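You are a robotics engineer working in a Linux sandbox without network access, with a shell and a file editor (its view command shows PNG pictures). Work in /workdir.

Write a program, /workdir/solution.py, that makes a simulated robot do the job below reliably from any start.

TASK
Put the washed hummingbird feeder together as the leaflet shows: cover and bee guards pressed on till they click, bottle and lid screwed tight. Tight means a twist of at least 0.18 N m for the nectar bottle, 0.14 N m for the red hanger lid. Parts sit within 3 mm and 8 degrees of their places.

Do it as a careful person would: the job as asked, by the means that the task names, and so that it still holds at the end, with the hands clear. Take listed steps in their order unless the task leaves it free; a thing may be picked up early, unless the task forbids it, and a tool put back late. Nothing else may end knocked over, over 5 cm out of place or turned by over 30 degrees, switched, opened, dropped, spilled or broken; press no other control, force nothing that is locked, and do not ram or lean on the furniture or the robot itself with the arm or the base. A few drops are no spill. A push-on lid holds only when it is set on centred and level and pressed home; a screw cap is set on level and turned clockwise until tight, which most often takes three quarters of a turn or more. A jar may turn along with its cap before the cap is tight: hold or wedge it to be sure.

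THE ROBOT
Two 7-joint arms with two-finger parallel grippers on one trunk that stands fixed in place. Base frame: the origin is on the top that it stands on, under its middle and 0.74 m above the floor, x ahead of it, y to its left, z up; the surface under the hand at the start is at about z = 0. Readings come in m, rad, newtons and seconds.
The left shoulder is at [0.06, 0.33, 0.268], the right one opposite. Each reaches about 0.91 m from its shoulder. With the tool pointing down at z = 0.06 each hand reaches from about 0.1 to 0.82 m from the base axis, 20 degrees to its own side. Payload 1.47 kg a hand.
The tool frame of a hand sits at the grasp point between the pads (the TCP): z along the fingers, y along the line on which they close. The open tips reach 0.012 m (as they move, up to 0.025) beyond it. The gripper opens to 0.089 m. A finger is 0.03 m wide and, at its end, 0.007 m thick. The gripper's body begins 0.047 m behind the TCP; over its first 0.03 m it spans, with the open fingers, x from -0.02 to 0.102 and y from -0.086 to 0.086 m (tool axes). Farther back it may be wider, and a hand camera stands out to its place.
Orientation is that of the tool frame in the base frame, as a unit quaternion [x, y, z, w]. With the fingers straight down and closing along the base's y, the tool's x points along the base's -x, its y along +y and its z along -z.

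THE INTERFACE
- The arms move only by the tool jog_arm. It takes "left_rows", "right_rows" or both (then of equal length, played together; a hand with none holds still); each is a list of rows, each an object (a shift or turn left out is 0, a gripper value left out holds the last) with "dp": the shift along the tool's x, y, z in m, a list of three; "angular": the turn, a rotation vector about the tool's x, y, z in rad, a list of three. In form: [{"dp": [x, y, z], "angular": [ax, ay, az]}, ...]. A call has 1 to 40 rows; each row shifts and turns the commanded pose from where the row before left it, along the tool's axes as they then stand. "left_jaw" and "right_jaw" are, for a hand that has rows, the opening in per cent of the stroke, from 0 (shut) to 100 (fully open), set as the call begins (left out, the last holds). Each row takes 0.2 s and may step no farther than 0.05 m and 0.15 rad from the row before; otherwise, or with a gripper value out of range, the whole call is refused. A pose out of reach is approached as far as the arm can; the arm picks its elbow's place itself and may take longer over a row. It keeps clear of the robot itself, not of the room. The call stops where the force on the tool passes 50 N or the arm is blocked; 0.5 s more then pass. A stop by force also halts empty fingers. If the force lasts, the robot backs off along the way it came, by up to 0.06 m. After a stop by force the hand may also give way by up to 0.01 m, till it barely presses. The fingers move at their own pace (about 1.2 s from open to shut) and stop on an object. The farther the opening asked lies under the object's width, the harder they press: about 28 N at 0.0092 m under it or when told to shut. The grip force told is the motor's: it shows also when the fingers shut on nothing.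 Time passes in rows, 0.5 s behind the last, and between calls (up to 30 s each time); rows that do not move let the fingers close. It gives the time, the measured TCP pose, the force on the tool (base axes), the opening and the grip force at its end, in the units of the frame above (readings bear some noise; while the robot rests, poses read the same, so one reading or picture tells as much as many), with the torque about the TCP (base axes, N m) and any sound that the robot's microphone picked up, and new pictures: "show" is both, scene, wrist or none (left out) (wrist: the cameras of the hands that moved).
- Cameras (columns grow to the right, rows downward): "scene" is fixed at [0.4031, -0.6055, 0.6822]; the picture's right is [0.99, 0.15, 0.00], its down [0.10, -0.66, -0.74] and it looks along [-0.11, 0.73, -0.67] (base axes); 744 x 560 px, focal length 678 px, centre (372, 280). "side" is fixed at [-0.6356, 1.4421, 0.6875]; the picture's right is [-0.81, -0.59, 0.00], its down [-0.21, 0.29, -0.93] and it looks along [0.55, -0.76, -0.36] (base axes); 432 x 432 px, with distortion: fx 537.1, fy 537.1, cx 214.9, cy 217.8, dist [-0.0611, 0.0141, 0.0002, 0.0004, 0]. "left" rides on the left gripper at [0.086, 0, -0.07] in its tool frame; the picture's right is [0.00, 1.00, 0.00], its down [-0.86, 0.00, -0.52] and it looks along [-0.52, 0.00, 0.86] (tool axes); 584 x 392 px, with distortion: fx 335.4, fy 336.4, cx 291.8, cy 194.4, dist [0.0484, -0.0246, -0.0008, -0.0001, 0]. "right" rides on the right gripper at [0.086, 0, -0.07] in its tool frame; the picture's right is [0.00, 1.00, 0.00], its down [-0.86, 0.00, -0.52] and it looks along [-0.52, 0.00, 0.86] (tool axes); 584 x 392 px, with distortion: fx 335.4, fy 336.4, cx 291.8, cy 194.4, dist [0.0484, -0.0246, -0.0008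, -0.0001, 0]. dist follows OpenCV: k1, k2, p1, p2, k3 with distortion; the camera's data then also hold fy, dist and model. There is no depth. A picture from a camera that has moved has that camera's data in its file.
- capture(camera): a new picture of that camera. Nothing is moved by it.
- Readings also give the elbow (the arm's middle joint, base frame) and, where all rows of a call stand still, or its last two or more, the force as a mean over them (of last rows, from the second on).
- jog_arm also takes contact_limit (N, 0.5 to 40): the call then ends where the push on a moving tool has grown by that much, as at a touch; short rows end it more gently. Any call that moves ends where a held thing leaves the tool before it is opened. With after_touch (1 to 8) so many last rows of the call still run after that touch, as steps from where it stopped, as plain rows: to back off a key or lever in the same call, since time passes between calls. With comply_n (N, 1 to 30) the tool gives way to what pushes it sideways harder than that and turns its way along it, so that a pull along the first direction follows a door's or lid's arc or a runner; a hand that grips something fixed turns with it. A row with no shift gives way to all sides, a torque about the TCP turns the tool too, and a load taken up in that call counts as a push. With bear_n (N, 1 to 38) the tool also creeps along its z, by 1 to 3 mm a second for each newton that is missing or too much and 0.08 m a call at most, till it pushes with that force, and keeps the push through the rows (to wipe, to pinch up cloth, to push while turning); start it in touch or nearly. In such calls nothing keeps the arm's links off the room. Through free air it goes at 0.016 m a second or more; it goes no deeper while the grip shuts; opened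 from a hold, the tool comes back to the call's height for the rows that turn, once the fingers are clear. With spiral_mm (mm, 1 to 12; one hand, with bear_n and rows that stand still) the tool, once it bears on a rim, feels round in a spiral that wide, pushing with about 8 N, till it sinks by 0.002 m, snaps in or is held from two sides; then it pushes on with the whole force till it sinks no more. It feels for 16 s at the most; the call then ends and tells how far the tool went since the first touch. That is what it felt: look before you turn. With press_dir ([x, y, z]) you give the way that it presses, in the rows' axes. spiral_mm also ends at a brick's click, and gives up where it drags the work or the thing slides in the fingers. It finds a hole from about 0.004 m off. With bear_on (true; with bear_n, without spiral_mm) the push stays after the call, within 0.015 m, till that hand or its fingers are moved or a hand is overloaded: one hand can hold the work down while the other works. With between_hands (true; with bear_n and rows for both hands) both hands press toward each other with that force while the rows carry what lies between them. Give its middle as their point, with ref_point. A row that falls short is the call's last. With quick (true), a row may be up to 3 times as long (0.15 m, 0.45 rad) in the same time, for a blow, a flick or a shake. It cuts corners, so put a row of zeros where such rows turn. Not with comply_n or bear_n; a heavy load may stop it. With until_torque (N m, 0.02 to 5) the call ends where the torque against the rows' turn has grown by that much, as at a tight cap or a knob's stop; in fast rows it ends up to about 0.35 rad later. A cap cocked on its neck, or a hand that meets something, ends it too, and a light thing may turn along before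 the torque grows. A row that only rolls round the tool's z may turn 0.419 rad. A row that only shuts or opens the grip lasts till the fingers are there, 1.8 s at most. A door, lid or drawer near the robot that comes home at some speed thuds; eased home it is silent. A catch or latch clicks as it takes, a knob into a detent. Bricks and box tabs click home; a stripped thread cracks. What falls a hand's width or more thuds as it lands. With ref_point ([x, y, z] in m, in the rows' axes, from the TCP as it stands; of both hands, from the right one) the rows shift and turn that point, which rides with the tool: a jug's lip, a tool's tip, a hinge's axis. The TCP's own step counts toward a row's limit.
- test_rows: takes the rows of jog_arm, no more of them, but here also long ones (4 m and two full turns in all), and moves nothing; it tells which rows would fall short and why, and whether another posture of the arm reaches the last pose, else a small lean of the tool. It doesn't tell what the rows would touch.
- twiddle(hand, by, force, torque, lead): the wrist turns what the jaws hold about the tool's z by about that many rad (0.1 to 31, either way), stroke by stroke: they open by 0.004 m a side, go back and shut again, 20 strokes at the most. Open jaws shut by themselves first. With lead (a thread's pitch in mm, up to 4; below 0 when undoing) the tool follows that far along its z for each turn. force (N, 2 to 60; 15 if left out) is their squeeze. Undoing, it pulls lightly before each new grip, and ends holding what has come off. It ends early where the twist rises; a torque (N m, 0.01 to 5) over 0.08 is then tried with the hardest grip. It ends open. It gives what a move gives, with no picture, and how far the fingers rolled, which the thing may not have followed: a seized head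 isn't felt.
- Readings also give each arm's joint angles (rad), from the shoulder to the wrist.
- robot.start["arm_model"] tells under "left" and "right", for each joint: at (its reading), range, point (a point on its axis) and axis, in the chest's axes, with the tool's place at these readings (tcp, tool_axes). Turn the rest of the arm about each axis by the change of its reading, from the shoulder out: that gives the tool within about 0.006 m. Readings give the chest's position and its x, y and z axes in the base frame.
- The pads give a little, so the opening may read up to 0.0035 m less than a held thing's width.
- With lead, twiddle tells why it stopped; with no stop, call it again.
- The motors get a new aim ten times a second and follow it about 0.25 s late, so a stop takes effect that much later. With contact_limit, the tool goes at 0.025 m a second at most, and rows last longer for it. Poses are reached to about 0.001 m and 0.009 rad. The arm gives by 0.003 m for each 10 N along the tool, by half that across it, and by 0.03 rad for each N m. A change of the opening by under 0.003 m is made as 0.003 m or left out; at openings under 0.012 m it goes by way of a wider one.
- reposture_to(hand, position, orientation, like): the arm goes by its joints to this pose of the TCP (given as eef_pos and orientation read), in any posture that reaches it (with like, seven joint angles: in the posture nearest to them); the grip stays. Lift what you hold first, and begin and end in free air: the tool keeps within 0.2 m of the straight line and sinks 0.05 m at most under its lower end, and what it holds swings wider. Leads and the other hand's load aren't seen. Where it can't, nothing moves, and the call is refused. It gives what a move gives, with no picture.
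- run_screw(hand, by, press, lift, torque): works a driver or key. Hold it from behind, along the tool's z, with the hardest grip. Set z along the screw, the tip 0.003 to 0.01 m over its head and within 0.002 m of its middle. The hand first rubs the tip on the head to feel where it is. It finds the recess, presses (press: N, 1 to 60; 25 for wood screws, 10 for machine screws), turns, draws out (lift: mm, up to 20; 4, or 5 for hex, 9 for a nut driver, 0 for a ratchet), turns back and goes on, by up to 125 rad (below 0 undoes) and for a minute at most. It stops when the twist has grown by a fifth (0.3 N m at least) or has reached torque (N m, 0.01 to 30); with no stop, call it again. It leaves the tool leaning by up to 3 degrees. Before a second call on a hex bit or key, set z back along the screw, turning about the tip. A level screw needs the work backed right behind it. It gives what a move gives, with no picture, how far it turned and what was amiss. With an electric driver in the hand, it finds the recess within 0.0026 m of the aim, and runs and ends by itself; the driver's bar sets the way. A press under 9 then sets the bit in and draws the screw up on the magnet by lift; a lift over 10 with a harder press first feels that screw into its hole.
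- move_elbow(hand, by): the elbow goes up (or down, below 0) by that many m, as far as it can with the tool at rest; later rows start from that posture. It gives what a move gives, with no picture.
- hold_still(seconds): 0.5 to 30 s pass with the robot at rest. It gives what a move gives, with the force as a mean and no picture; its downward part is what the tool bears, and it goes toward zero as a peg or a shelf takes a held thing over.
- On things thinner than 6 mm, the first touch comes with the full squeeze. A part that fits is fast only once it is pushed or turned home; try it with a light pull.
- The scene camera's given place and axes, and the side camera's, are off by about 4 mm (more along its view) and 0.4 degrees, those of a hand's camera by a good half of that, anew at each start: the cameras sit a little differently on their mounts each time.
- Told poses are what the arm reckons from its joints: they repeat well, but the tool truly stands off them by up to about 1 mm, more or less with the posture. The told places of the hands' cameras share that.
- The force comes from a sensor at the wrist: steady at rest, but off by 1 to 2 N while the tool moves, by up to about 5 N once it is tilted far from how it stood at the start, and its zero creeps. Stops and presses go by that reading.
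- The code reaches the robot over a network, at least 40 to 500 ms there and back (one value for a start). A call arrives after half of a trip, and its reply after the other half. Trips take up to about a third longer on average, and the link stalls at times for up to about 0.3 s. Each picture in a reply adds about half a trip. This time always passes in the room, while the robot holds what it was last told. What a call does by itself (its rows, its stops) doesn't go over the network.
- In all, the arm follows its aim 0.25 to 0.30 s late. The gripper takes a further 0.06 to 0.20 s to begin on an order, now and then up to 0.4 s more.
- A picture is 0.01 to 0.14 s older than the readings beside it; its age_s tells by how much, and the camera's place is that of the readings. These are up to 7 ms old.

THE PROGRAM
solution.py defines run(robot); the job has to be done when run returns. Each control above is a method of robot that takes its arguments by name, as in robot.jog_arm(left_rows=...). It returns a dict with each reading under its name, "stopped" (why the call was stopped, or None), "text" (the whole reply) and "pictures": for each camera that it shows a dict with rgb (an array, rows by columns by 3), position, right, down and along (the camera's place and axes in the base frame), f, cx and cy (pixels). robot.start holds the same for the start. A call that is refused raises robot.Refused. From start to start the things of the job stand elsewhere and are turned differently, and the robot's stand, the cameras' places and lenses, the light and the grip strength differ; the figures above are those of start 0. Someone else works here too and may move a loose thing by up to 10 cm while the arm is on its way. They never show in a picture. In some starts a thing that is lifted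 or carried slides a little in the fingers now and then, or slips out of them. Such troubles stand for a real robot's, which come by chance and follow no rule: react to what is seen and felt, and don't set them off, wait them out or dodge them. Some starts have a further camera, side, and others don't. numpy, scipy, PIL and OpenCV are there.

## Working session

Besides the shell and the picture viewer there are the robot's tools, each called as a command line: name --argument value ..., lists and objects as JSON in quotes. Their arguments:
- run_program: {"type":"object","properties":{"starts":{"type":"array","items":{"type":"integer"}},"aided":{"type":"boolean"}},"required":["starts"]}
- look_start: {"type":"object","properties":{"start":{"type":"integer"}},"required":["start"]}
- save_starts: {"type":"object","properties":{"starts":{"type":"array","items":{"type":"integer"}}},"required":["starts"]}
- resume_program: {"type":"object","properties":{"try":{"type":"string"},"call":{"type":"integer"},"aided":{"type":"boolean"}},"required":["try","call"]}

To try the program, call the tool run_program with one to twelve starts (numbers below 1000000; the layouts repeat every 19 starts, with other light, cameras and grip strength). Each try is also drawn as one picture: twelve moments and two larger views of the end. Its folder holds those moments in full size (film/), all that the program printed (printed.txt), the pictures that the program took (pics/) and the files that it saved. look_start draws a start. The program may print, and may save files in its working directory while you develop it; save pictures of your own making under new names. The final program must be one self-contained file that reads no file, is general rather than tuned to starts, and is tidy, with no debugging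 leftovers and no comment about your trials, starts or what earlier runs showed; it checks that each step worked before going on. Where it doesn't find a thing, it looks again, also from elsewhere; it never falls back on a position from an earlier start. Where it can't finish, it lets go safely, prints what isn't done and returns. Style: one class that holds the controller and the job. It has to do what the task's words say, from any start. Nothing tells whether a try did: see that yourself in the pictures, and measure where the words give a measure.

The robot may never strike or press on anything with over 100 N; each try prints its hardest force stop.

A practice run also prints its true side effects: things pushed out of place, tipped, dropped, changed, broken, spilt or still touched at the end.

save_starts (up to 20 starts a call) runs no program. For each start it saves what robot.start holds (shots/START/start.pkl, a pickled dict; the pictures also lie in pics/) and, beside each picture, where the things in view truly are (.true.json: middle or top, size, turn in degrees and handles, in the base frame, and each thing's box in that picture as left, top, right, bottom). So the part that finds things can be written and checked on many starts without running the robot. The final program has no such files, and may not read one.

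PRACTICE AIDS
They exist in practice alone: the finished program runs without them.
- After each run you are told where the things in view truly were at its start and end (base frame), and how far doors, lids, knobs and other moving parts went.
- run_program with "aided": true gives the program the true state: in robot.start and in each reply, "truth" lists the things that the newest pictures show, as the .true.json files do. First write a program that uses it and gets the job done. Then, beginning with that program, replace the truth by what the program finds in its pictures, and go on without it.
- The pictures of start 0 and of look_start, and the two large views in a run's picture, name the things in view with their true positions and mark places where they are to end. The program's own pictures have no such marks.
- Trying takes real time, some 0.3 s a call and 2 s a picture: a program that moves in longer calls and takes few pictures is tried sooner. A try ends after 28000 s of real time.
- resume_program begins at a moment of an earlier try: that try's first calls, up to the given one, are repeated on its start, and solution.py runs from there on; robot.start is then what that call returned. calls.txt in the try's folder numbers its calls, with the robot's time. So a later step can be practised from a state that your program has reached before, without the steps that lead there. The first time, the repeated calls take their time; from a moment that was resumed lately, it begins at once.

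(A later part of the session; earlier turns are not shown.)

```bash
cd /workdir; cat src/40_find*
```

```text
    # ---------------------------------------------------------- finding things

    def screen(self, view):
        """Mask what the robot, its loads and the leaflet hide of the table."""
        balls = [self.stand] + [self.robot_balls(hand) for hand in HANDS if hand != view.hand]
        circle = rings((1200, 0), points=10)
        for *centre, radius in np.vstack(balls):
            ray = centre - view.camera[0]
            facing = Rotation.align_vectors([ray], [UP])[0].as_matrix()
            if ray @ view.camera[1][:, 2] > 0.3 * np.linalg.norm(ray):
                self.hide(view, placed((centre, facing), circle * max(radius, 0.01)))
        for part in filter(None, self.held.values()):
            for piece in PERCH_PIECES if part.kind == "perch" else [bulk_points(part.kind)]:
                self.hide(view, placed(self.carried(part), piece))
        if self.leaflet is not None:
            foot = grid((-1.05, 1.05), (-1.1, 1), (0,)) * LEAFLET
            top = grid((-1.05, 1.05), (0.4,), (1.04,)) * LEAFLET
            corners = placed(self.leaflet, np.r_[foot, top])
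            self.hide(view, np.vstack([np.linspace(first, second, 12) for first in corners for second in corners]))
        return view

    def overhead(self, view, image, height, cell):
        """An image laid onto the map at this height, and the cells that it shows."""
        xs, ys = (np.arange(0, size, cell) + corner for corner, size in zip(MAP_CORNER, MAP_SIZE))
        points = np.stack(np.broadcast_arrays(xs[:, None], ys, height), axis=-1)
        pixels = np.nan_to_num(self.project(view, points), nan=-9.0).clip(-9, 9999).astype(np.float32)
        return (cv2.remap(image, pixels, None, cv2.INTER_LINEAR),
                cv2.remap(1 - view.hidden, pixels, None, cv2.INTER_NEAREST) > 0)

    def find_leaflet(self, views):
        """The leaflet's pose by its red drawings on white paper, and the votes for it."""
        cell, spots = 0.008, on_sheet(RED_SPOTS + BLANK_SPOTS)
        layers = [0] * len(spots)
        for view in views:
            rgb = cv2.GaussianBlur(view.rgb, (0, 0), 1)
            logs = np.log(rgb + 8)
            span = view.focal[0] * 0.01 / max(np.linalg.norm(view.camera[0] - [0.5, 0, 0.1]), 0.4)
            red = cv2.GaussianBlur(np.clip((logs[..., 0] - logs[..., 1:].max(axis=2) - 0.2) / 0.3, 0, 1), (0, 0), span)
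            blue = logs[..., 2] - np.median(logs[..., 2])
            pale = np.clip(2.5 - np.ptp(logs, axis=2) / 0.15, 0, 1) * np.clip(blue / 0.4 + 0.5, 0, 1)
            drawn = np.minimum(np.sqrt(red) * cv2.GaussianBlur(pale, (0, 0), 3 * span) / 0.35, 1)
            for index, spot in enumerate(spots):
                image, bias = (drawn, 0.3) if index < len(RED_SPOTS) else (pale * (1 - red) ** 2, 0.8)
                laid, shown = self.overhead(view, image, spot[2], cell)
                layers[index] = layers[index] + (laid - bias) * shown
        most, pose = -np.inf, None
        for yaw in np.arange(0, 360, 2) * DEGREE:
            votes = sum(np.roll(layer, np.round(-spot[:2] / cell).astype(int), (0, 1))
                        for layer, spot in zip(layers, spots @ turn(yaw * UP).T))
            peak = np.unravel_index(np.argmax(votes), votes.shape)
            if votes[peak] > most:
                most, pose = votes[peak], (np.r_[MAP_CORNER + cell * np.array(peak), 0], turn(yaw * UP))
        return pose, most

    def refine_leaflet(self, view):
        sheet = on_sheet(list(product(np.linspace(-210, 210, 9), np.linspace(0, 300, 7))))
        found = self.match(view, view.rgb[..., 2], lambda at: self.contour(view, placed(at, sheet))[:2],
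                           self.leaflet, [0.004, 0.004, 0, 0, 0, 0.04], 9, contrast=12)
        if found.quality * found.seen > 0.2:
            self.leaflet = found.pose

    def blobs(self, view):
        """Kinds and places of whatever has the colour and size of a part, with its excess of colour."""
        cell, plane = 0.0025, 0.012
        laid, shown = self.overhead(view, np.log(cv2.GaussianBlur(view.rgb, (0, 0), 0.8) + 8), plane, cell)
        shown = shown.astype(np.float32)
        radii = np.hypot(*np.mgrid[-35:36, -35:36]) * cell
        for kind, (inner, outer, height, least) in BLOBS.items():
            tint, means, sure = laid @ np.float32(LOOKS[kind]["colour"]) * shown, [], shown > 0
            for low, high in (inner, outer):
                ring = np.float32((radii >= low) & (radii <= high))
                cover = cv2.filter2D(shown, -1, ring / ring.sum(), borderType=cv2.BORDER_CONSTANT)
                total = cv2.filter2D(tint, -1, ring / ring.sum(), borderType=cv2.BORDER_CONSTANT)
                means.append(total / np.maximum(cover, 0.1))
                sure &= cover > 0.5
            excess = (means[0] - means[1]) * sure
            peaks = np.argwhere((excess > least) & (excess == maximum_filter(excess, int(2 * outer[1] / cell))))
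            spots = np.c_[MAP_CORNER + cell * peaks, np.full(len(peaks), plane)]
            spots += (spots - view.camera[0]) * (plane - height) / (view.camera[0][2] - plane)
            reach = cdist(spots[:, :2], [self.shoulder(hand)[:2] for hand in HANDS]).min(axis=1)
            strengths = excess[tuple(peaks.T)] / least * (reach < 0.95) * (self.from_leaflet(spots) > -0.02)
            for index in np.argsort(-strengths)[:COUNT[kind] + 4]:
                if strengths[index] > 0:
                    yield kind, spots[index] * [1, 1, 0], strengths[index]

    def fit_unturned(self, view, kind, spot):
        """Match a part near a spot, however it is turned; one that was lost may also have toppled."""
        def merit(found):
            return found.quality + 0.6 * self.darkness(view, kind, found.pose) - 0.05 * is_toppled(kind, found.pose)

        within, matches = 0.003 + 0.1 * BULK[kind][0][0] + 0.005 * (kind == "bottle"), []
        for tilt in RESTS.get(kind, (0,))[:None if kind in self.missed else 1]:
            yaws = range(0, 360, 30) if tilt % 180 else (0, 24, 48) if kind == "flower" else (0,)
            poses = [resting(kind, spot, tipped(yaw * DEGREE, tilt * DEGREE)) for yaw in yaws]
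            rough = sorted((self.fit(view, kind, pose, within) for pose in poses), key=merit)
            matches += rough[-1:] + [self.fit(view, kind, found.pose, within) for found in rough[-3:]]
        return max(matches, key=merit)

    def credible(self, view, kind, found):
        """Whether a match is good enough to be taken for a part."""
        if kind == "flower":
            return found.seen > 0.55 and found.quality > 0.7 and found.contrast > 35
        if kind == "guard":
            pixels = self.project(view, placed(found.pose, rings((5.5, 7), points=12)))
            red, green, blue = (np.median(self.sample(view.rgb[..., channel], pixels)) for channel in range(3))
            if min(red, green) < 1.35 * blue or green < 0.5 * red:
                return False
        return found.seen > 0.5 and found.quality > 0.45

    @staticmethod
    def sure(part):
        return part.trust > 0.5 and part.blur < 0.008

    def loose(self, kind):
        return [part for part in self.parts if part.kind == kind and not part.fitted]

    def fitted(self, kind):
        return [part for part in self.parts if part.kind == kind and part.fitted]

    def anchor(self):
        """The part by which the feeder is known: its uppermost large one."""
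        return next((parts[0] for parts in map(self.fitted, ("cover", "perch", "basin")) if parts), None)

    def feeder(self):
        """The feeder's pose: the middle of its underside, with x toward a port."""
        anchor = self.anchor()
        return anchor.pose[0] * [1, 1, 0], anchor.pose[1]

    def relocate(self, part, pose):
        """Note where a part is; the feeder moves as one."""
        motion = chained(pose, inverse(part.pose))
        for other in self.parts:
            if part.fitted and other.fitted:
                other.pose = chained(motion, other.pose)
        part.pose = pose

    def forget(self, part):
        self.missed[part.kind] = middle(self.carried(part), part.kind)
        self.parts.remove(part)
        self.held = {hand: None if load is part else load for hand, load in self.held.items()}

    def notice(self, view):
        """Bring the list of parts up to date with a picture."""
        self.screen(view)
        anchor, sighted = self.anchor(), []
        for kind, spot, _ in self.blobs(view):
            is_feeder = anchor is not None and kind == anchor.kind
            others = sighted + ([] if is_feeder else [part for part in self.parts if part.fitted])
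            if any(apart(spot, middle(part.pose, part.kind)) < 0.8 * BULK[part.kind][0][0] + 0.005 for part in others):
                continue
            if is_feeder:
                spot += (view.camera[0] - spot) * anchor.pose[0][2] / view.camera[0][2]
            elif len(self.fitted(kind)) + sum(part.kind == kind for part in filter(None, self.held.values())) >= COUNT[kind]:
                continue
            found = self.fit_unturned(view, kind, spot)
            if self.credible(view, kind, found):
                sighted.append(self.enter(view, kind, found, anchor if is_feeder else None))
        for part in list(self.parts):
            if part not in sighted and part not in self.held.values() and not part.fitted:
                found = self.fit(view, part.kind, part.pose, part.blur + self.blur(view, part.pose))
                if found.seen > 0.9 and found.quality < 0.3 and self.blur(view, part.pose) < 1.5 * part.blur + 0.006:
                    self.forget(part)
        return sighted

    @staticmethod
    def blur(view, pose):
        """How far off a place may be that this picture tells."""
        return 0.012 * np.linalg.norm(pose[0] - view.camera[0]) + (0 if view.hand else 0.005)

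    def enter(self, view, kind, found, part=None):
        """Enter a sighting in the list, as a known part's or a new one's."""
        blur, spot = self.blur(view, found.pose), middle(found.pose, kind)
        part = part or next((part for part in self.loose(kind) if part not in self.held.values() and apart(
            middle(part.pose, kind), spot) < 1.2 * BULK[kind][0][0] + part.blur + blur), None)
        if part is None:
            part = SimpleNamespace(number=next(self.numbers), kind=kind, pose=found.pose, fitted=False,
                                   blur=blur, trust=0.0, awkward=False, tight=False,
                                   grip=None, in_hand=None, gripped=None)
            self.parts.append(part)
        if blur <= 1.3 * part.blur or apart(middle(part.pose, kind), spot) > blur + part.blur:
            self.relocate(part, (found.pose[0], found.pose[1] if kind in RESTS else part.pose[1]))
            part.blur = blur
        part.trust = max(part.trust, found.quality - 10 * blur)
        return part

    def peer(self, spot, turned=0.0):
        """A picture of a spot from a hand high over it, or None if no hand can take one."""
        options = []
        for hand, tilt, aside, distance in product(HANDS, (30, 15, 45, 0, 60), (0, 0.7, -0.7, 1.5, -1.5), (0.45, 0.33)):
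            rotation = heading(azimuth(spot - self.shoulder(hand)) + aside + turned, tilt * DEGREE)
            position = spot - distance * (rotation @ MOUNT[1])[:, 2] - rotation @ MOUNT[0]
            cost = abs(tilt - 30) / 100 + abs(aside) / 5 - distance + 2 * bool(self.held[hand])
            options.append((cost + apart(spot, self.shoulder(hand)), hand, [(position, rotation)]))
        plan = self.choose(self.plans(options, STROKE, margin=0.04))
        if plan is None:
            return None
        self.travel(plan)
        return self.open_look(plan.hand)

    def open_look(self, hand, pose=None):
        """Take a picture, with an empty hand wide open; its fingers then show how the camera sits."""
        if self.held[hand]:
            return self.look(hand, pose)
        if self.gap(hand) < STROKE - 0.003:
            self.jog(hand, gap=STROKE)
        view = self.look(hand, pose)
        self.adjust_mount(view)
        return view

    def adjust_mount(self, view):
        mount, quality = self.calibrate(view)
        known = self.calibrations[view.hand]
        known.append((quality, *mount[0], *turn_between(MOUNT[1], mount[1])))
        best = np.median([entry[1:] for entry in known if entry[0] > max(known)[0] - 0.12], axis=0)
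        self.mounts[view.hand] = best[:3], turn(best[3:]) @ MOUNT[1]
        view.camera = chained(view.tool, self.mounts[view.hand])

    def scene(self):
        return self.view(self.call("capture", camera="scene")["pictures"]["scene"])

    def search(self, done, near):
        """Look over the table, outward from a spot and twice over, till something is done."""
        for turned in (0.0, 1.2):
            spots = grid(np.arange(0, 0.95, 0.07), np.arange(-0.84, 0.85, 0.07), (0.01,))
            reach = cdist(spots[:, :2], [self.shoulder(hand)[:2] for hand in HANDS]).min(axis=1)
            spots = spots[(reach > 0.08) & (reach < 0.9) & (self.from_leaflet(spots) > 0.01)]
            while len(spots) and not done():
                first = spots[np.argmin(np.linalg.norm(spots - near, axis=1))]
                distances = np.linalg.norm(spots - first, axis=1)
                view = self.peer(spots[distances < 0.18].mean(axis=0), turned)
                unseen = distances > 0.08
                if view is not None:
                    self.refine_leaflet(view)
                    self.notice(view)
                    unseen &= ~self.shows(view, self.project(view, spots[:, None] + rings((30, 0), points=4))).all(axis=1)
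                    if not done():
                        self.notice(self.scene())
                spots = spots[unseen]
        return done()

    def survey(self):
        """Find the leaflet, then the parts."""
        pictures = self.readings["pictures"]
        views = [self.view(pictures[name], name if name in HANDS else None)
                 for name in ("side", "scene", *HANDS) if name in pictures]
        for view in views[-2:]:
            self.adjust_mount(view)
        views = [self.screen(view) for view in views]
        pose, votes = self.find_leaflet(views)
        for hand in HANDS * 3:
            if votes > 9.5:
                break
            position, rotation = self.tool(hand)
            roll = turn([0, 0, -1.3 * np.sign(self.joints(hand)[6] * self.forward(hand, self.joints(hand))[2][6] @ rotation[:, 2])])
            views.append(self.screen(self.look(hand, (np.r_[position[:2], 0.38], rotation @ roll))))
            pose, votes = self.find_leaflet(views)
        self.note_leaflet(pose)
        for view in views:
            self.refine_leaflet(view)
        for view in views["side" in pictures:]:
            self.notice(view)
        if self.search(lambda: all(sum(map(self.sure, self.loose(kind))) >= COUNT[kind] for kind in COUNT),
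                       np.mean([part.pose[0] for part in self.parts] or [self.leaflet[0]], axis=0)):
            self.parts = list(filter(self.sure, self.parts))
        self.tabletop += [part.pose[0] for part in filter(self.sure, self.parts)]
        self.tabletop += list(placed(self.leaflet, grid((-1, 1), (0,), (0,)) * LEAFLET))
```

```bash
cd /workdir; cat src/50_hold*
```

```text
    # ------------------------------------------------------ taking and putting

    def holder(self, part):
        return next((hand for hand in HANDS if self.held[hand] is part), None)

    def carried(self, part):
        """Where a part is now, be it in a hand or not."""
        hand = self.holder(part)
        return chained(self.tool(hand), part.in_hand) if hand else part.pose

    def builders(self, spot, spare=0.0):
        """The hands that can do all the work on a feeder at this spot, or that much off it."""
        def able(hand):
            out = azimuth(spot - self.shoulder(hand))
            return 0.26 + spare < apart(spot, self.shoulder(hand)) < 0.65 - spare and all(
                self.postures(hand, [(spot + aside * level(out) + height * UP, heading(out))])
                for aside, height in ((-0.041 - spare, 0.06), (0.041 + spare, 0.13), (spare, 0.24)))

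        return [hand for hand in HANDS if able(hand)]

    @staticmethod
    def grasps(kind, pose, purpose):
        """Tool poses that grip a part, each with a cost, in order to "fit" it to the feeder,
        to "right" it where it has toppled, or just to "move" it from an awkward place."""
        grip, own, foot = grip_for(kind, pose), azimuth(pose[1][:, 0]), azimuth(-pose[1][:, 2])
        if purpose == ("fit" if is_toppled(kind, pose) else "right"):
            return
        if kind == "bottle":
            fitting = purpose == "fit"
            ways = product((0,), (45, 38, 52), (0,)) if fitting else product((0, np.pi), (0, 20, 40, -20), (0, 15, -15))
            for about, tilt, roll in ways:
                rotation = turn(roll * DEGREE * level(foot)) @ heading(foot + about, tilt * DEGREE)
                position = placed(pose, [0, 0, 0.08 if fitting else 0.068]) - 0.008 * rotation[:, 2]
                yield (abs(tilt - 45 * fitting) + 2 * abs(roll)) / 50, (position, rotation)
            return
        first, step = dict(cover=(own + np.pi / 4, 90), flower=(own + np.pi / 2, 36)).get(kind, (0, 15))
        if is_toppled(kind, pose):
            first, step = (0, 15) if pose[1][2, 2] < -0.9 else (foot, 360 if purpose == "right" else 180)
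        tilts = dict(fit=(0,), right=(55,) if kind == "flower" else (55, 45), move=(0, 12, 22, 33, 45, 55))[purpose]
        aside = dict(perch=0.0577, basin=0.0545).get(kind, 0)
        for yaw, tilt, side in product(first + np.arange(0, 360, step) * DEGREE, tilts, (1, -1) if aside else (1,)):
            rotation, tips = heading(yaw, tilt * DEGREE), [0, 0, tip_depth(grip.width + 0.006 * (kind == "seal"))]
            spot = middle(pose, kind) * [1, 1, 0] + side * aside * rotation[:, 1] + grip.tips * UP
            if tilt:
                tips[0] = -0.015
                spot -= 0.0024 / np.tan(2 * tilt * DEGREE) * level(yaw)
                spot[2] = 0.0012 if grip.tips < 0.003 else grip.tips
            yield abs(tilt - tilts[0]) / 50, (spot - rotation @ tips, rotation)

    def grasp_plans(self, part, hands, purpose, pose=None):
        pose = pose or part.pose
        grip = grip_for(part.kind, pose)
        options = [(cost + abs(apart(tool[0], self.shoulder(hand)) - 0.45) + 0.5 * apart(tool[0], self.tool(hand)[0]),
                    hand, [raised(tool, grip.over), raised(tool, 0.02), tool])
                   for cost, tool in self.grasps(part.kind, pose, purpose) for hand in hands]
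        return self.plans(options, grip.open, [part])

    def measure(self, view, part):
        """Measure a loose part in a near picture; tell how far it was off."""
        before = part.pose
        if part not in self.notice(view) and part not in self.parts:
            raise Setback(f"the {part.kind} is no longer where it was")
        found = self.fit(view, part.kind, part.pose, 0.003)
        if found.quality < 0.35:
            self.forget(part)
            raise Setback(f"the {part.kind} does not show where it was")
        part.pose, part.blur = found.pose, self.blur(view, found.pose)
        if part.kind == "cover":
            marks = self.port_marks(view, part.pose)
            part.pose = marks.pose if marks else part.pose
        return apart(before[0], part.pose[0])

    def approach(self, part, hands, purpose):
        """Bring a hand over a part, till a look shows that it is well placed to grip it."""
        plan = self.choose(self.grasp_plans(part, hands, purpose))
        for _ in range(6):
            if plan is None:
                return None
            hand = plan.hand
            self.travel(plan)
            self.measure(self.open_look(hand, plan.poses[0]), part)
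            plan = (self.choose(self.grasp_plans(part, [hand], purpose))
                    or self.choose(self.grasp_plans(part, hands, purpose)))
            if plan and plan.hand == hand and self.is_near(hand, plan.poses[0], 0.018, 0.4):
                return plan
        raise Setback(f"the hand does not get lined up with the {part.kind}")

    def pick(self, part, hands, purpose):
        """Take a loose part and lift it; tell whether any of these hands has a grip on it."""
        plan = self.approach(part, hands, purpose)
        if plan is None:
            return False
        hand, grip, hold = plan.hand, grip_for(part.kind, part.pose), chained(inverse(part.pose), plan.poses[-1])
        self.jog(hand, plan.poses[0], gap=grip.open)
        view = self.look(hand, raised(plan.poses[-1], BULK[part.kind][-1][2] + 0.012 if part.kind != "bottle" else 0.055), step=0.015)
        found = self.fit(view, part.kind, part.pose, 0.003)
        if found.quality < 0.3 or apart(found.pose[0], part.pose[0]) > 0.004:
            raise Setback(f"the {part.kind} has moved")
        part.pose = found.pose
        tool = chained(part.pose, hold)
        self.align(hand, raised(tool, self.tool(hand)[0][2] - tool[0][2] - 0.008))
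        if self.jog(hand, tool, step=0.004, still=2, contact_limit=6) and self.tool(hand)[0][2] > tool[0][2] + 0.002:
            raise Setback(f"the fingers met something on their way to the {part.kind}")
        self.jog(hand, gap=grip.shut)
        view = self.look(hand)
        if abs(self.gap(hand) - grip.width) > min(0.003, 0.5 * grip.width):
            self.forget(part)
            raise Setback(f"the fingers did not get hold of the {part.kind}")
        part.in_hand = chained(inverse(view.tool), part.pose)
        if part.kind not in ("perch", "basin"):
            part.in_hand[0][1] = 0
        found = self.fit(view, part.kind, chained(view.tool, part.in_hand), 0.002)
        if found.quality > 0.5 and part.kind != "seal":
            part.in_hand = chained(inverse(view.tool), found.pose)
        self.held[hand], part.grip, part.gripped = part, grip, view
        if not self.check_hold(self.look(hand, raised(tool, grip.over), step=0.012), part) and purpose == "fit":
            raise Setback(f"the {part.kind} has slid in the fingers")
        return True

    def sighted_hold(self, view, part):
        """How a large part sits in the fingers, as a picture shows it."""
        def fit(pose):
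            return self.fit(own, part.kind, pose, 0.003, spread)

        own = SimpleNamespace(**{**vars(view), "camera": chained(inverse(view.tool), view.camera)})
        spread = [0.01, 0.0005, 0.01, 0.005, 0.15, 0.005] if part.kind == "bottle" else [0.003] * 3 + [0.05] * 3
        best = fit(part.in_hand)
        for _ in range(3 * (part.kind == "bottle" or best.quality < 0.45)):
            slides = [(shift, turn([0, angle, 0])) for shift in grid((-0.004, 0.004), (0,), (-0.004, 0.004))
                      for angle in (-0.09, 0.09)]
            best = max([best] + [fit(chained(slide, best.pose)) for slide in slides], key=lambda found: found.quality)
        return best

    def steadiness(self, view, part):
        """How well a held part's edges lie where they lay when it was gripped, less how well they do elsewhere."""
        def ridges(picture):
            slopes = np.linalg.norm(np.gradient(cv2.GaussianBlur(np.sqrt(picture.rgb), (0, 0), 1), axis=0), axis=2)
            slopes = slopes / (slopes + 0.3)
            return slopes - cv2.blur(slopes, (1, 13))

        own = SimpleNamespace(**{**vars(view), "hidden": 0 * view.hidden})
        self.hide(own, placed(self.carried(part), bulk_points(part.kind)))
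        area, shifts = own.hidden > view.hidden, np.arange(-25, 26)
        before, now = ridges(part.gripped)[area], ridges(view)
        likeness = np.array([np.corrcoef(before, np.roll(now, shift, axis=0)[area])[0, 1] for shift in shifts])
        return likeness[np.abs(shifts) < 3].max() - likeness[np.abs(shifts) > 3].max()

    def check_hold(self, view, part):
        """See how a part now sits in the fingers; tell whether that is known well enough to fit it."""
        if part.kind not in ("perch", "basin", "bottle"):
            return self.steadiness(view, part) > -0.05
        found = self.sighted_hold(view, part)
        if found.quality > 0.45:
            part.in_hand = found.pose
        return found.quality > 0.35

    def release(self, hand, gap, rise):
        """Open the fingers and rise."""
        part, self.held[hand] = self.held[hand], None
        if part:
            part.pose = chained(self.tool(hand), part.in_hand)
        self.jog(hand, gap=gap)
        self.lift(hand, rise, step=0.015)

    def free_spots(self, part, radius):
        """Spots on the table, among the things on it, that have this much room round them."""
        spots = grid(np.arange(0.1, 0.8, 0.02), np.arange(-0.6, 0.6, 0.02), (0.004,))
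        spots = spots[Delaunay(np.array(self.tabletop)[:, :2]).find_simplex(spots[:, :2]) >= 0]
        stand = cdist(spots[:, :2], self.stand[self.stand[:, 2] < 0.15, :2]).min(axis=1)
        room = np.min([self.from_parts(spots, [part]), self.from_leaflet(spots) - 0.04, stand - 0.13], axis=0)
        if part.kind != "basin":
            room = np.minimum(room, np.linalg.norm(spots - self.feeder()[0], axis=1) - 0.09)
        return spots[room > radius] * [1, 1, 0]

    def over_spot(self, part, spot, rotation):
        """The tool pose in which a held part, turned so, or else the hand, is about to touch the table at a spot."""
        tool = chained(resting(part.kind, spot, rotation), inverse(part.in_hand))
        balls = self.hand_balls(tool, part.grip.width)
        return raised(tool, max(0, *(balls[:, 3] + 0.009 * (balls[:, 3] > 0.015) - balls[:, 2])))

    def put_down(self, part, spots, suits, righting=False):
        """Set a held part down as it lay, or else turned over, on the first of these spots that suits."""
        hand, grip, rotation = self.holder(part), part.grip, part.pose[1]
        if righting:
            rotation = turn(-RIGHTING[part.kind] * DEGREE * part.gripped.tool[1][:, 1]) @ rotation
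        for spot in spots:
            # A part that ends up on its side is best taken again with its underside facing away from the arm.
            out, options = level(azimuth(spot - self.shoulder(hand))), []
            for turned in (turn(yaw * UP) @ rotation for yaw in np.arange(0, 360, 30) * DEGREE):
                tool = self.over_spot(part, spot, turned)
                options.append((0.5 * turned[:, 2] @ out, hand, [raised(tool, grip.over), tool]))
            plan = self.choose(plan for plan in self.plans(options, grip.open, margin=0.008)
                               if suits(settled(part.kind, chained(plan.poses[-1], part.in_hand))))
            if plan:
                break
        else:
            raise Setback(f"there is no free spot for the {part.kind}")
        self.travel(plan)
        self.check_hold(self.look(hand, plan.poses[0]), part)
        self.jog(hand, raised(plan.poses[-1], 0.02), step=0.015)
        self.lower(hand, 0.024, 3)
        self.release(hand, grip.open, grip.over)
        part.pose, part.blur = settled(part.kind, part.pose), 0.007
        if righting:
            self.forget(part)

    def set_aside(self, part, righting=False):
        """Put a held part where it can be taken well for what comes next."""
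        def cost(spot):
            reach = min(max(abs(apart(spot, self.shoulder(hand)) - 0.46), 0.13) for hand in hands)
            return apart(spot, here) + 3 * reach + 2 * max(0.28 - spot[0], 0)

        def suits(pose):
            return self.choose(self.grasp_plans(part, hands, "right" if is_toppled(part.kind, pose) else "fit", pose))

        hands, here = self.builders(self.feeder()[0]) or HANDS, middle(self.carried(part), part.kind)
        radius = 0.06 if part.kind == "bottle" else 0.04 if righting else BULK[part.kind][0][0]
        spots = [spot for margin in (0.03, 0.012) for spot in sorted(self.free_spots(part, radius + margin), key=cost)[:40]]
        self.put_down(part, spots, suits, righting)

    def find(self, kind):
        """The likeliest loose part of a kind; it is looked for if none is known that can be taken."""
        self.search(lambda: any(not part.awkward for part in self.loose(kind)), self.missed.get(kind, self.leaflet[0]))
        if not self.loose(kind):
            raise Setback(f"no {kind} is to be seen")
        site = self.feeder()[0] if self.anchor() else self.leaflet[0]
        return max(self.loose(kind), key=lambda part: (
            min(part.trust, 0.6) - 0.1 * apart(part.pose[0], site) - part.awkward))

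    def fetch(self, kind):
        """Take a part of this kind so that it can be fitted; it may first have to be righted or moved."""
        for _ in range(8):
            part = self.find(kind)
            if self.pick(part, self.builders(self.feeder()[0]) or HANDS, "fit"):
                return part
            if self.pick(part, HANDS, "right"):
                self.set_aside(part, righting=True)
            elif self.pick(part, HANDS, "move"):
                self.set_aside(part)
            else:
                part.awkward = True
                raise Setback(f"the {kind} is out of reach")
        raise Setback(f"there is no room to grip the {kind}")
```

```bash
cd /workdir; cat src/60_steps* src/90_run*; cat dev.py xr.py lg.sh ev.sh ed.py
```

```text
    # ----------------------------------------------------------- the assembly

    def spokes(self, view, pose):
        """The perch's pose, turned so that x runs along a spoke."""
        angles = np.arange(-45, 45, 1.0) * DEGREE
        spokes = rings((66, 4), (70, 4), (74, 4), points=4)
        pixels = self.project(view, np.array([placed(pose, spokes @ turn(angle * UP).T) for angle in angles]))
        shown = self.shows(view, pixels)
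        green = self.sample(view.rgb @ np.float32(GREEN), pixels)
        score = ((green - np.median(green[shown])) * shown).sum(axis=1)
        return pose[0], pose[1] @ turn(angles[np.argmax(np.convolve(score, [1, 2, 2, 2, 1], "same"))] * UP)

    def measure_feeder(self, view):
        """Measure the feeder in a near picture; tell whether it shows."""
        anchor = self.anchor()
        self.notice(view)
        if anchor.kind == "cover":
            bare = SimpleNamespace(**{**vars(view), "hidden": view.hidden.copy()})
            for part in self.fitted("flower") + self.fitted("guard") + self.fitted("lid"):
                self.hide(bare, placed(part.pose, bulk_points(part.kind)))
            found = self.fit(bare, "cover", anchor.pose, 0.005)
        else:
            found = self.fit(view, "rim", self.feeder(), 0.005)
            found.pose = raised(found.pose, anchor.pose[0][2])
        if found.quality < 0.35 or found.seen < 0.12:
            return False
        self.relocate(anchor, found.pose)
        anchor.blur = self.blur(view, found.pose)
        if anchor.kind == "cover":
            tops = PORTS + [0.007 * UP * self.taken("guard", port) for port in range(4)]
            marks = self.port_marks(view, anchor.pose, tops)
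            if marks and apart(marks.pose[0], anchor.pose[0]) < 0.001 + 0.001 * (len(marks.marks) > 2):
                self.relocate(anchor, marks.pose)
        return True

    def find_feeder(self):
        """Look for the feeder, which is not where it was."""
        anchor = self.anchor()
        anchor.trust = 0.0
        if not self.search(lambda: anchor.trust > 0.3, anchor.pose[0]):
            raise Setback("the feeder is not to be seen")

    def seat(self, port=None):
        """The middle of the feeder, or of one of its ports, on the table's level."""
        return placed(self.feeder(), [0, 0, 0] if port is None else PORTS[port] * [1, 1, 0])

    def taken(self, kind, port):
        return any(apart(part.pose[0], self.seat(port)) < 0.01 for part in self.fitted(kind))

    def settings(self, part, port):
        """Tool poses that hold a part upright over its seat, on the table's level, with room for the fingers."""
        own = azimuth(self.feeder()[1][:, 0])
        across = azimuth(inverse(part.in_hand)[1][:, 1]) - np.pi / 2
        if port is not None:
            yaws = own + port * np.pi / 2 - across + np.array([0, np.pi])
        elif part.kind in ("cover", "seal"):
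            yaws = own + (np.pi / 4 - across) * (part.kind == "seal") + np.arange(4) * np.pi / 2
        else:
            yaws = np.arange(0, 360, 15) * DEGREE
        return [chained((self.seat(port), turn(yaw * UP)), inverse(part.in_hand)) for yaw in yaws]

    def bring(self, part, port):
        """Carry a held part to its seat on the feeder and line it up just above."""
        hand, seat, shown = self.holder(part), SEATS[part.kind], False
        feeder = [other for other in self.parts if other.fitted]
        for _ in range(7):
            # The camera looks almost level past the bottle; it sees the feeder only from farther back.
            back = 0.065 * (part.kind == "bottle" and not shown)
            options = [(0, hand, [(tool[0] + seat.over * UP - back * level(azimuth(tool[1][:, 2])), tool[1]),
                                  raised(tool, seat.entry), raised(tool, seat.stop)])
                       for tool in self.settings(part, port)]
            plan = self.choose(self.plans(options, seat.open, feeder))
            if plan is None:
                raise Setback(f"the {hand} hand cannot bring the {part.kind} to its place")
            if shown and self.is_near(hand, plan.poses[0], 0.008, 0.15):
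                return self.align(hand, raised(plan.poses[1], 0.004))
            self.travel(plan)
            view = self.look(hand, plan.poses[0])
            if not self.check_hold(view, part):
                raise Setback(f"the {part.kind} has slid in the fingers")
            if back or part.kind != "bottle":
                shown = self.measure_feeder(view)
            if not shown:
                self.find_feeder()
        raise Setback(f"the {part.kind} does not get lined up with its place")

    def height(self, part):
        return self.carried(part)[0][2]

    def sink(self, part):
        """Lower a held part into its seat; if it catches above that, let it feel its way in."""
        hand, seat = self.holder(part), SEATS[part.kind]
        for feeling in (None, None, dict(bear_n=5), dict(bear_n=8, spiral_mm=3)):
            if feeling:
                self.jog(hand, still=8, press_dir=(-UP @ self.tool(hand)[1]).tolist(), **feeling)
            if self.height(part) > seat.stop + seat.play:
                self.lower(hand, self.height(part) - seat.stop + 0.003, 2.5)
            if self.height(part) <= seat.stop + seat.play:
                return
        raise Setback(f"the {part.kind} does not go into its place")

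    def press(self, part):
        """Grip a part anew, higher up, and press it down harder and harder, till it has clicked and stays so."""
        hand, grip, seat = self.holder(part), part.grip, SEATS[part.kind]
        height = seat.stop + grip.tips + 0.002 + tip_depth(grip.width)
        for _ in range(4):
            position, rotation = self.tool(hand)
            hold = np.r_[position[:2], height], heading(azimuth(rotation[:, 0]))
            self.jog(hand, gap=seat.open)
            if self.clicked:
                return
            self.lift(hand, 0.014)
            self.align(hand, raised(hold, 0.002))
            self.jog(hand, hold, still=1)
            self.jog(hand, gap=grip.shut)
            for force in PRESSES[part.kind]:
                if not self.clicked:
                    self.jog(hand, still=8, bear_n=force)
        if not self.clicked:
            self.doubts.append(f"a {part.kind} was pressed on, but no click was heard")

    def attach(self, part, port):
        """Note that a part has become one of the feeder."""
        part.pose = self.seat(port) + SEATS[part.kind].home * UP, turn(azimuth(part.pose[1][:, 0]) * UP)
        part.fitted = True

    def site_basin(self):
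        """See that the basin stands where the feeder can be built, and move it if not."""
        def cost(spot):
            return (apart(spot, basin.pose[0]) - 10 * min(self.from_parts(spot[None])[0], 0.115)
                    + sum(max(abs(apart(spot, self.shoulder(hand)) - 0.47), 0.12) for hand in HANDS))

        basin = self.find("basin")
        if self.from_parts(basin.pose[0][None], [basin])[0] < 0.096 or not self.builders(basin.pose[0], 0.03):
            if not self.pick(basin, HANDS, "fit") and not self.pick(basin, HANDS, "move"):
                raise Setback("the basin is out of reach")
            spots = sorted(self.free_spots(basin, 0.095), key=cost)
            self.put_down(basin, (spot for spot in spots if self.builders(spot, 0.04)), lambda pose: True)
        basin.fitted = True

    def is_seated(self, view, part):
        """Whether a picture shows a part in its place on the feeder; the bottle is felt instead, as it is screwed in."""
        shown = self.measure_feeder(view)
        if part.kind in ("cover", "bottle"):
            return shown or part.kind == "bottle"
        if part.kind == "perch":
            found = self.fit(view, "perch", part.pose, 0.005, [0.005] * 3 + [0.1, 0.1, 0])
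            return found.quality > 0.4 and found.pose[1][2, 2] > np.cos(4 * DEGREE)
        if part.kind == "seal":
            top = placed(part.pose, rings((12.7, 6), points=24))
            pixels = self.project(view, top[np.argsort(cdist(top, [view.camera[0]])[:, 0])[12:]])
            red, green = (np.median(self.sample(view.rgb[..., channel], pixels)) + 8 for channel in (0, 1))
            return red < 1.9 * green
        position = part.pose[0] + (SEATS[part.kind].stop - SEATS[part.kind].home) * (part.kind == "lid") * UP
        found = max((self.fit(view, part.kind, (position, turn(yaw * DEGREE * UP)), 0.003) for yaw in (0, 24, 48)),
                    key=lambda found: found.quality)
        return found.quality * found.seen > 0.4 and apart(found.pose[0], position) < 0.005

    def fit_part(self, kind):
        """Fetch a part, set it in its place, and press it home if it is one that clicks."""
        part = self.fetch(kind)
        hand = self.holder(part)
        port = next(port for port in range(4) if not self.taken(kind, port)) if COUNT[kind] == 4 else None
        self.bring(part, port)
        self.clicked = False
        self.sink(part)
        if kind in PRESSES:
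            self.press(part)
        elif kind in SCREWS:
            self.lower(hand, 0.003, 5)
        self.release(hand, SEATS[kind].open, 0.09 if kind == "perch" else 0.07)
        self.attach(part, port)
        for rise in (0, 0.03, 0.03):
            view = self.open_look(hand, raised(self.aim(hand), rise))
            if self.is_seated(view, part):
                break
        else:
            self.forget(part)
            raise Setback(f"the {kind} does not sit in its place")
        if kind == "perch":
            self.relocate(part, self.spokes(view, part.pose))

    def over_feeder(self, heights):
        """A plan that brings an open hand upright over the feeder's middle, turned back as far as it can screw."""
        spot, feeder = self.seat(), [part for part in self.parts if part.fitted]
        options = []
        for hand in HANDS:
            yaws = azimuth(spot - self.shoulder(hand)) + np.arange(2.2, -2.3, -0.2)
            room = min(self.room(self.hand_balls((spot + heights[-1] * UP, heading(yaw)), 0.08), feeder) for yaw in yaws)
            if room > 0.01:
                options.append((apart(self.tool(hand)[0], spot), hand,
                                [(spot + height * UP, heading(yaws[0])) for height in heights]))
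        plan = self.choose(self.plans(options, 0.08, feeder))
        if plan is None:
            raise Setback("no hand has room to turn over the feeder")
        return plan

    def roll(self, hand, angle, step, **options):
        """Turn a tool about its own axis, clockwise as it looks; tell why it stopped, or None."""
        number = int(abs(angle) / step) + 1
        self.aims.pop(hand, None)
        return self.call("jog_arm", **{hand + "_rows": [dict(angular=[0, 0, angle / number])] * number}, **options)["stopped"]

    def turn_back(self, hand, angle):
        """Open the fingers and turn them back round what they held."""
        position = self.tool(hand)[0]
        self.jog(hand, gap=0.075)
        self.roll(hand, -angle, 0.4)
        self.jog(hand, (position, heading(azimuth(self.tool(hand)[1][:, 0]))), still=1)

    def take_hold(self, hand, part):
        self.jog(hand, gap=0)
        if abs(self.gap(hand) - GRIPS[part.kind].width) > 0.004:
            self.forget(part)
            raise Setback(f"the {part.kind} is not in its place")

    def screw_in(self, hand, part):
        """Turn a part, stroke by stroke, till it meets its seat; the palm then feels that it is all the way down."""
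        screw = SCREWS[part.kind]
        for _ in range(12):
            self.take_hold(hand, part)
            before = self.joints(hand)[6]
            stopped = self.roll(hand, STROKE_TURN, 0.148, bear_n=8, until_torque=0.07)
            self.turn_back(hand, abs(self.joints(hand)[6] - before))
            if stopped:
                self.lower(hand, self.tool(hand)[0][2] - screw.palm + 0.005, 3)
                if self.tool(hand)[0][2] < screw.palm + 0.0025:
                    return
                self.lift(hand, screw.stroke - self.tool(hand)[0][2])
                self.roll(hand, STROKE_TURN, 0.4)
                self.take_hold(hand, part)
                self.roll(hand, -STROKE_TURN, 0.148, bear_n=5)
        raise Setback(f"the {part.kind} does not screw in")

    def screw(self, part):
        """Screw a part in, then tighten it while pressing the feeder to the table so that that stays."""
        screw = SCREWS[part.kind]
        plan = self.over_feeder((0.24, screw.stroke, screw.palm))
        hand = plan.hand
        self.travel(plan)
        if not self.measure_feeder(self.open_look(hand, plan.poses[0])):
            self.find_feeder()
            raise Setback("the feeder was not where it had been")
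        self.align(hand, (self.seat() + (screw.stroke + 0.035) * UP, plan.poses[0][1]))
        self.lower(hand, self.tool(hand)[0][2] - screw.stroke, 5)
        self.screw_in(hand, part)
        self.lift(hand, max(screw.firm - self.tool(hand)[0][2], 0))
        self.take_hold(hand, part)
        for twist in screw.twists:
            self.jog(hand, still=8, bear_n=screw.push, bear_on=True)
            part.tight = bool(self.roll(hand, 0.7, 0.02, bear_n=screw.push, until_torque=twist))
            self.jog(hand, still=5)
        self.release(hand, 0.08, 0.24 - self.tool(hand)[0][2])
        self.measure_feeder(self.open_look(hand))
        if not part.tight:
            raise Setback(f"the {part.kind} has not become tight")

    # ------------------------------------------------------------------ the job

    def recover(self):
        """After a setback: rise clear of the work, and put down what a hand still holds."""
        for hand in HANDS:
            part = self.held[hand]
            if not part and self.gap(hand) < 0.07:
                self.jog(hand, gap=self.gap(hand) + 0.012)
            if self.passage(hand, self.joints(hand)) < 0.03:
                self.lift(hand, 0.06, step=0.015)
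            if part:
                self.set_aside(part)

    def give_up(self):
        """Let go safely: on a free spot if that can be done, or else on whatever is below."""
        with suppress(Setback, self.robot.Refused):
            self.recover()
        for hand, part in self.held.items():
            if part:
                with suppress(Setback, self.robot.Refused):
                    self.lower(hand, self.tool(hand)[0][2], 3)
                self.release(hand, part.grip.open, 0.1)

    def steps_left(self):
        """The steps that are still to do, in the leaflet's order, as (name, action)."""
        steps = [("finding the parts", self.survey)] if self.leaflet is None else []
        for kind, number in COUNT.items():
            fitted = self.fitted(kind)
            action = self.site_basin if kind == "basin" else partial(self.fit_part, kind)
            steps += [(f"placing {kind} {index + 1} of {number}", action) for index in range(len(fitted), number)]
            if kind in SCREWS and not any(part.tight for part in fitted):
                steps.append((f"screwing the {kind} tight", partial(self.screw, *fitted)))
        return steps

    def run(self):
        setbacks, troubled = Counter(), False
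        while (steps := self.steps_left()) and setbacks[steps[0][0]] < self.TRIES:
            name, action = steps[0]
            try:
                if troubled:
                    self.recover()
                action()
                troubled = False
            except (Setback, self.robot.Refused) as trouble:
                self.report(f"Setback in {name}: {trouble}")
                setbacks[name] += 1
                troubled = True
        if steps:
            self.give_up()
        for doubt in self.doubts:
            self.report(f"Not sure: {doubt}")
        self.report("Not done: " + ", ".join(name for name, _ in steps) if steps else "The feeder is put together.")

    def report(self, text):
        print(text)
def run(robot):
    FeederJob(robot).run()


# ===================================================================== DEV ONLY
import os, pickle, time, sys, traceback
np.set_printoptions(suppress=True, precision=4, linewidth=200)
_LOG = open('log.txt', 'w') if os.path.basename(os.getcwd()) != 'workdir' and os.path.exists('.link') else sys.stdout
def log(*a):
    _LOG.write(' '.join(map(str, a)) + '\n'); _LOG.flush()
NAMES = dict(basin='nectar basin', perch='green perch ring', cover='red basin cover', flower='white feeder flower', guard='yellow bee guard', seal='black seal ring', bottle='nectar bottle', lid='red hanger lid')
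def mm(v): return np.round(np.asarray(v) * 1e3, 1)
def dg(v): return np.round(np.degrees(v), 1)
def pp(pose): return f"{mm(pose[0])} r{dg(Rotation.from_matrix(pose[1]).as_rotvec())}"
class Dev(FeederJob):
    n = 0; nv = 0; truth = None
    def call(self, control, **a):
        try:
            r = super().call(control, **a)
        except self.robot.Refused as e:
            log('REFUSED', control, str(e)[:300], np.round(a.get('like', 0), 2), np.round(a.get('position', 0), 3)); raise
        if control != 'test_rows': self.n += 1
        if r.get('truth'): self.truth = r['truth']
        hs = [a['hand']] if 'hand' in a else [h for h in HANDS if h + '_rows' in a]
        extra = [l[:260] for l in r['text'].split('\n') if not l.startswith(('left_', 'right_', 'chest', 'time:')) and 'joints allow' not in l]
        opt = {k: (round(v, 2) if isinstance(v, float) else v) for k, v in a.items() if k not in ('hand', 'left_rows', 'right_rows', 'position', 'orientation', 'like', 'show')}
        s = f"{self.n} t{self.readings['time']:.0f} {control[:4]} {opt or ''}"
        for h in hs if 'time' in r else []:
            p, R = self.tool(h)
            s += f" {h[0]} {mm(p)} yaw{dg(azimuth(-R[:,1])-np.pi/2):.0f} z{dg(R[:2,2])} F{r[h+'_contact_force']} T{r[h+'_wrist_torque']} gap{r[h+'_finger_gap']*1e3:.1f}/{r[h+'_grip_force']}"
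            if control == 'reposture_to': s += f" q{np.round(self.joints(h),2)}"
        log(s, extra or '')
        return r
    def view(self, picture, hand=None):
        v = super().view(picture, hand); self.nv += 1; v.name = f'v{self.nv:03d}'
        if _LOG is not sys.stdout:
            d = dict(vars(v)); d['rgb'] = None; d['truth'] = self.truth; d['call'] = self.n
            pickle.dump(d, open(v.name + '.pkl', 'wb')); cv2.imwrite(v.name + '.png', np.asarray(picture['rgb'])[..., ::-1])
            log('   view', v.name)
        return v
    def true(self, kind, near=None):
        T = [t for t in self.truth if t['name'] == NAMES[kind]]
        if near is not None: T.sort(key=lambda t: apart(t['centre'], near))
        return T
    def true_pose(self, t):
        c = np.array(t['centre'], float)
        if 'bottle' in t['name'] and t['tilt'] > 45:
            ax = -level(t['yaw'] * DEGREE); return c - .056 * ax, turn(np.cross(UP, ax) * np.pi / 2)
        return np.array([c[0], c[1], max(0, t['foot_top_z'][0])]), turn(t['yaw'] * DEGREE * UP)
    def tell(self, *kinds):
        self.call('capture', camera='scene')
        for k in kinds:
            for t in self.true(k): log('   TRUE', k, mm(t['centre']), 'yaw', t['yaw'], 'tilt', t['tilt'], mm(t['foot_top_z']), {a: b for a, b in t.items() if a not in ('name', 'centre', 'yaw', 'tilt', 'foot_top_z', 'size', 'box')} or '')
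def load_view(path):
    d = pickle.load(open(path + '.pkl', 'rb')); d['rgb'] = cv2.imread(path + '.png')[..., ::-1].astype(np.float32)
    return SimpleNamespace(**d)
class Run(Dev):
    TRIES = 4
    def report(self, text): log('##', text); print(text)
    def cmp(self, tag, kind, pose):
        if not self.truth: return log('  ', tag, kind, pp(pose))
        c = placed(pose, [0, 0, .056 if kind == 'bottle' else 0]); T = self.true(kind, c)
        if not T: return log('  ', tag, kind, pp(pose), 'no truth')
        t = T[0]; e = np.array(t['centre']) - c
        if kind != 'bottle': e[2] = t['foot_top_z'][0] - c[2]
        log('  ', tag, kind, pp(pose), 'true-own', mm(e), 'yaw', t['yaw'], 'tilt', t['tilt'])
    def measure(self, view, part):
        r = super().measure(view, part); self.cmp('measure', part.kind, part.pose); return r
    def measure_feeder(self, view):
        r = super().measure_feeder(view); a = self.anchor(); self.cmp(f'feeder{"" if r else " NONE"}', a.kind, a.pose); return r
    def check_hold(self, view, part):
        if _LOG is not sys.stdout: pickle.dump((part.kind, part.in_hand, part.gripped.name), open(view.name + '.hold', 'wb'))
        r = super().check_hold(view, part); self.cmp('hold', part.kind, self.carried(part)); return r
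    def steadiness(self, view, part):
        r = super().steadiness(view, part); log('   inhand', part.kind, f'steady {r:.2f}'); return r
    def sighted_hold(self, view, part):
        f = super().sighted_hold(view, part); log('   inhand', part.kind, 'd', mm(f.pose[0] - part.in_hand[0]), dg(turn_between(part.in_hand[1], f.pose[1])), f'q{f.quality:.2f} seen{f.seen:.2f}')
        return f
    def attach(self, part, port=None):
        super().attach(part, port); self.cmp('attach', part.kind, part.pose)
    def is_seated(self, view, part):
        r = super().is_seated(view, part)
        if not r: log('   NOT SEATED', part.kind)
        return r
    def forget(self, part):
        log('   FORGET', part.kind, pp(part.pose)); super().forget(part)
    def survey(self):
        super().survey(); log('leaflet', pp(self.leaflet), self.wall)
        for p in self.parts: self.cmp(f'survey trust{p.trust:.2f} blur{p.blur*1e3:.0f}', p.kind, p.pose)
    def call(self, control, **a):
        r = super().call(control, **a)
        for h in HANDS:
            if (a.get('hand') == h or h + '_rows' in a) and self.leaflet is not None:
                b = self.robot_balls(h); w = (self.from_leaflet(b[:, :3]) - b[:, 3]).min(); o = self.between(b, self.robot_balls(HANDS[h == 'left']))
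                if min(w, o) < 0.008: log('   CLOSE', h, 'leaf/wall', mm(w), 'other', mm(o), np.round(self.joints(h), 2))
        return r
def run(robot):
    j = Run(robot); j.truth = robot.start.get('truth'); t0 = time.process_time()
    try: j.run()
    except Exception: log(traceback.format_exc()); raise
    finally: log('cpu', time.process_time() - t0)
#!/bin/sh
# lg.sh run [from-pattern]: compact log
cat /workdir/runs/$1*/log.txt | sed -e "s/jog_ //; s/'//g; s/: the force on the tool changed.*/ touch]/; s/left_jaw/jaw/; s/right_jaw/jaw/; s/  */ /g" | grep -v "capt {camera" | awk '/^ view/{printf " %s",$2;next}{printf "\n%s",$0}' | cut -c1-${W:-230}
#!/bin/sh
# ev.sh run pattern [before] [after] [max] : log around the first matches
W=${W:-200} /workdir/lg.sh $1 | sed -e 's/ F\[[^]]*\] T\[[^]]*\]//' | grep -m${5:-1} -B${3:-8} -A${4:-4} -E "$2"
def sub(f, a, b, n=1):
    s=open('/workdir/src/'+f.replace('.py','')+'.py').read(); assert s.count(a)>=1, (f,a); open('/workdir/src/'+f.replace('.py','')+'.py','w').write(s.replace(a,b) if n==0 else s.replace(a,b,n))
def put(f, name, text):
    """replace method `name` (with its decorators) by text"""
    import re
    s=open('/workdir/src/'+f.replace('.py','')+'.py').read()
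    m=re.search(r'(    @\w+\n)?    def '+name+r'\(.*?\n(?=\n    (def |@|# --)|\Z)', s, re.S); assert m,(f,name)
    open('/workdir/src/'+f.replace('.py','')+'.py','w').write(s[:m.start()]+text.strip('\n')+'\n'+s[m.end():] if text.strip() else s[:m.start()]+s[m.end()+1:])
```

```bash
cd /workdir; for s in 12 13 101 109 16 104 103 10 18 102; do echo "=== $s"; grep '^##' runs/025_start$s/log.txt | cut -c1-150; done
```

```text
=== 12
## Setback in placing lid 1 of 1: the feeder is not to be seen
## Setback in placing lid 1 of 1: the feeder is not to be seen
## Setback in placing lid 1 of 1: the feeder is not to be seen
## Setback in placing lid 1 of 1: the feeder is not to be seen
## Not done: placing lid 1 of 1, screwing the lid tight
=== 13
## Setback in placing cover 1 of 1: the cover has moved
## Setback in placing cover 1 of 1: the cover is no longer where it was
## Setback in placing lid 1 of 1: the feeder is not to be seen
## Setback in placing lid 1 of 1: the feeder is not to be seen
## Setback in placing lid 1 of 1: the feeder is not to be seen
## Setback in placing lid 1 of 1: the feeder is not to be seen
## Not done: placing lid 1 of 1, screwing the lid tight
=== 101
## Setback in placing flower 2 of 4: the flower has slid in the fingers
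## Setback in placing flower 4 of 4: the flower has moved
## Setback in placing flower 4 of 4: the flower is no longer where it was
## Setback in placing flower 4 of 4: the flower has slid in the fingers
## Setback in placing lid 1 of 1: the feeder is not to be seen
## Setback in placing lid 1 of 1: the lid does not sit in its place
## Setback in placing lid 1 of 1: the lid is no longer where it was
## Setback in placing lid 1 of 1: the lid is no longer where it was
## Not done: placing lid 1 of 1, screwing the lid tight
=== 109
## Setback in placing flower 4 of 4: the flower has slid in the fingers
## Setback in placing seal 1 of 1: the fingers did not get hold of the seal
## Setback in placing lid 1 of 1: the lid does not sit in its place
## Setback in placing lid 1 of 1: no lid is to be seen
## Setback in placing lid 1 of 1: no lid is to be seen
## Setback in placing lid 1 of 1: no lid is to be seen
## Not done: placing lid 1 of 1, screwing the lid tight
=== 16
## Setback in placing flower 3 of 4: the flower has slid in the fingers
## Setback in placing flower 4 of 4: the flower has slid in the fingers
## Setback in placing lid 1 of 1: the lid has slid in the fingers
## Setback in placing lid 1 of 1: the lid slipped out of the left hand
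## Setback in placing lid 1 of 1: the lid does not get lined up with its place
## Setback in placing lid 1 of 1: the lid does not get lined up with its place
## Not done: placing lid 1 of 1, screwing the lid tight
=== 104
## Setback in placing lid 1 of 1: the lid has slid in the fingers
## Setback in placing lid 1 of 1: the lid does not get lined up with its place
## Setback in placing lid 1 of 1: the lid does not get lined up with its place
## Setback in placing lid 1 of 1: the lid does not get lined up with its place
## Not done: placing lid 1 of 1, screwing the lid tight
=== 103
## Setback in placing flower 3 of 4: the flower has slid in the fingers
## Setback in placing lid 1 of 1: the lid slipped out of the left hand
## Setback in placing lid 1 of 1: the lid is no longer where it was
## Setback in placing lid 1 of 1: the lid is no longer where it was
## Setback in placing lid 1 of 1: the lid is no longer where it was
## Not done: placing lid 1 of 1, screwing the lid tight
=== 10
## Setback in placing flower 2 of 4: the flower has slid in the fingers
## Setback in placing guard 3 of 4: the guard has slid in the fingers
## Setback in placing guard 3 of 4: the guard has slid in the fingers
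## Setback in placing seal 1 of 1: the seal slipped out of the left hand
## Setback in placing seal 1 of 1: the seal is no longer where it was
## Setback in placing seal 1 of 1: the seal does not show where it was
## Setback in placing seal 1 of 1: the seal does not show where it was
## Not done: placing seal 1 of 1, placing bottle 1 of 1, screwing the bottle tight, placing lid 1 of 1, screwing the lid tight
=== 18
## Setback in placing flower 1 of 4: the flower has slid in the fingers
## Setback in placing guard 3 of 4: the guard is out of reach
## Setback in placing guard 4 of 4: the guard is out of reach
## Setback in placing guard 4 of 4: the guard is out of reach
## Setback in placing guard 4 of 4: the guard is out of reach
## Setback in placing guard 4 of 4: the guard is out of reach
## Not done: placing guard 4 of 4, placing seal 1 of 1, placing bottle 1 of 1, screwing the bottle tight, placing lid 1 of 1, screwing the lid tight
=== 102
## Setback in placing bottle 1 of 1: the bottle does not go into its place
## Setback in placing bottle 1 of 1: it found no way there; nothing moved
## Setback in placing bottle 1 of 1: the feeder is not to be seen
## Setback in placing bottle 1 of 1: the feeder is not to be seen
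## Not done: placing bottle 1 of 1, screwing the bottle tight, placing lid 1 of 1, screwing the lid tight
```

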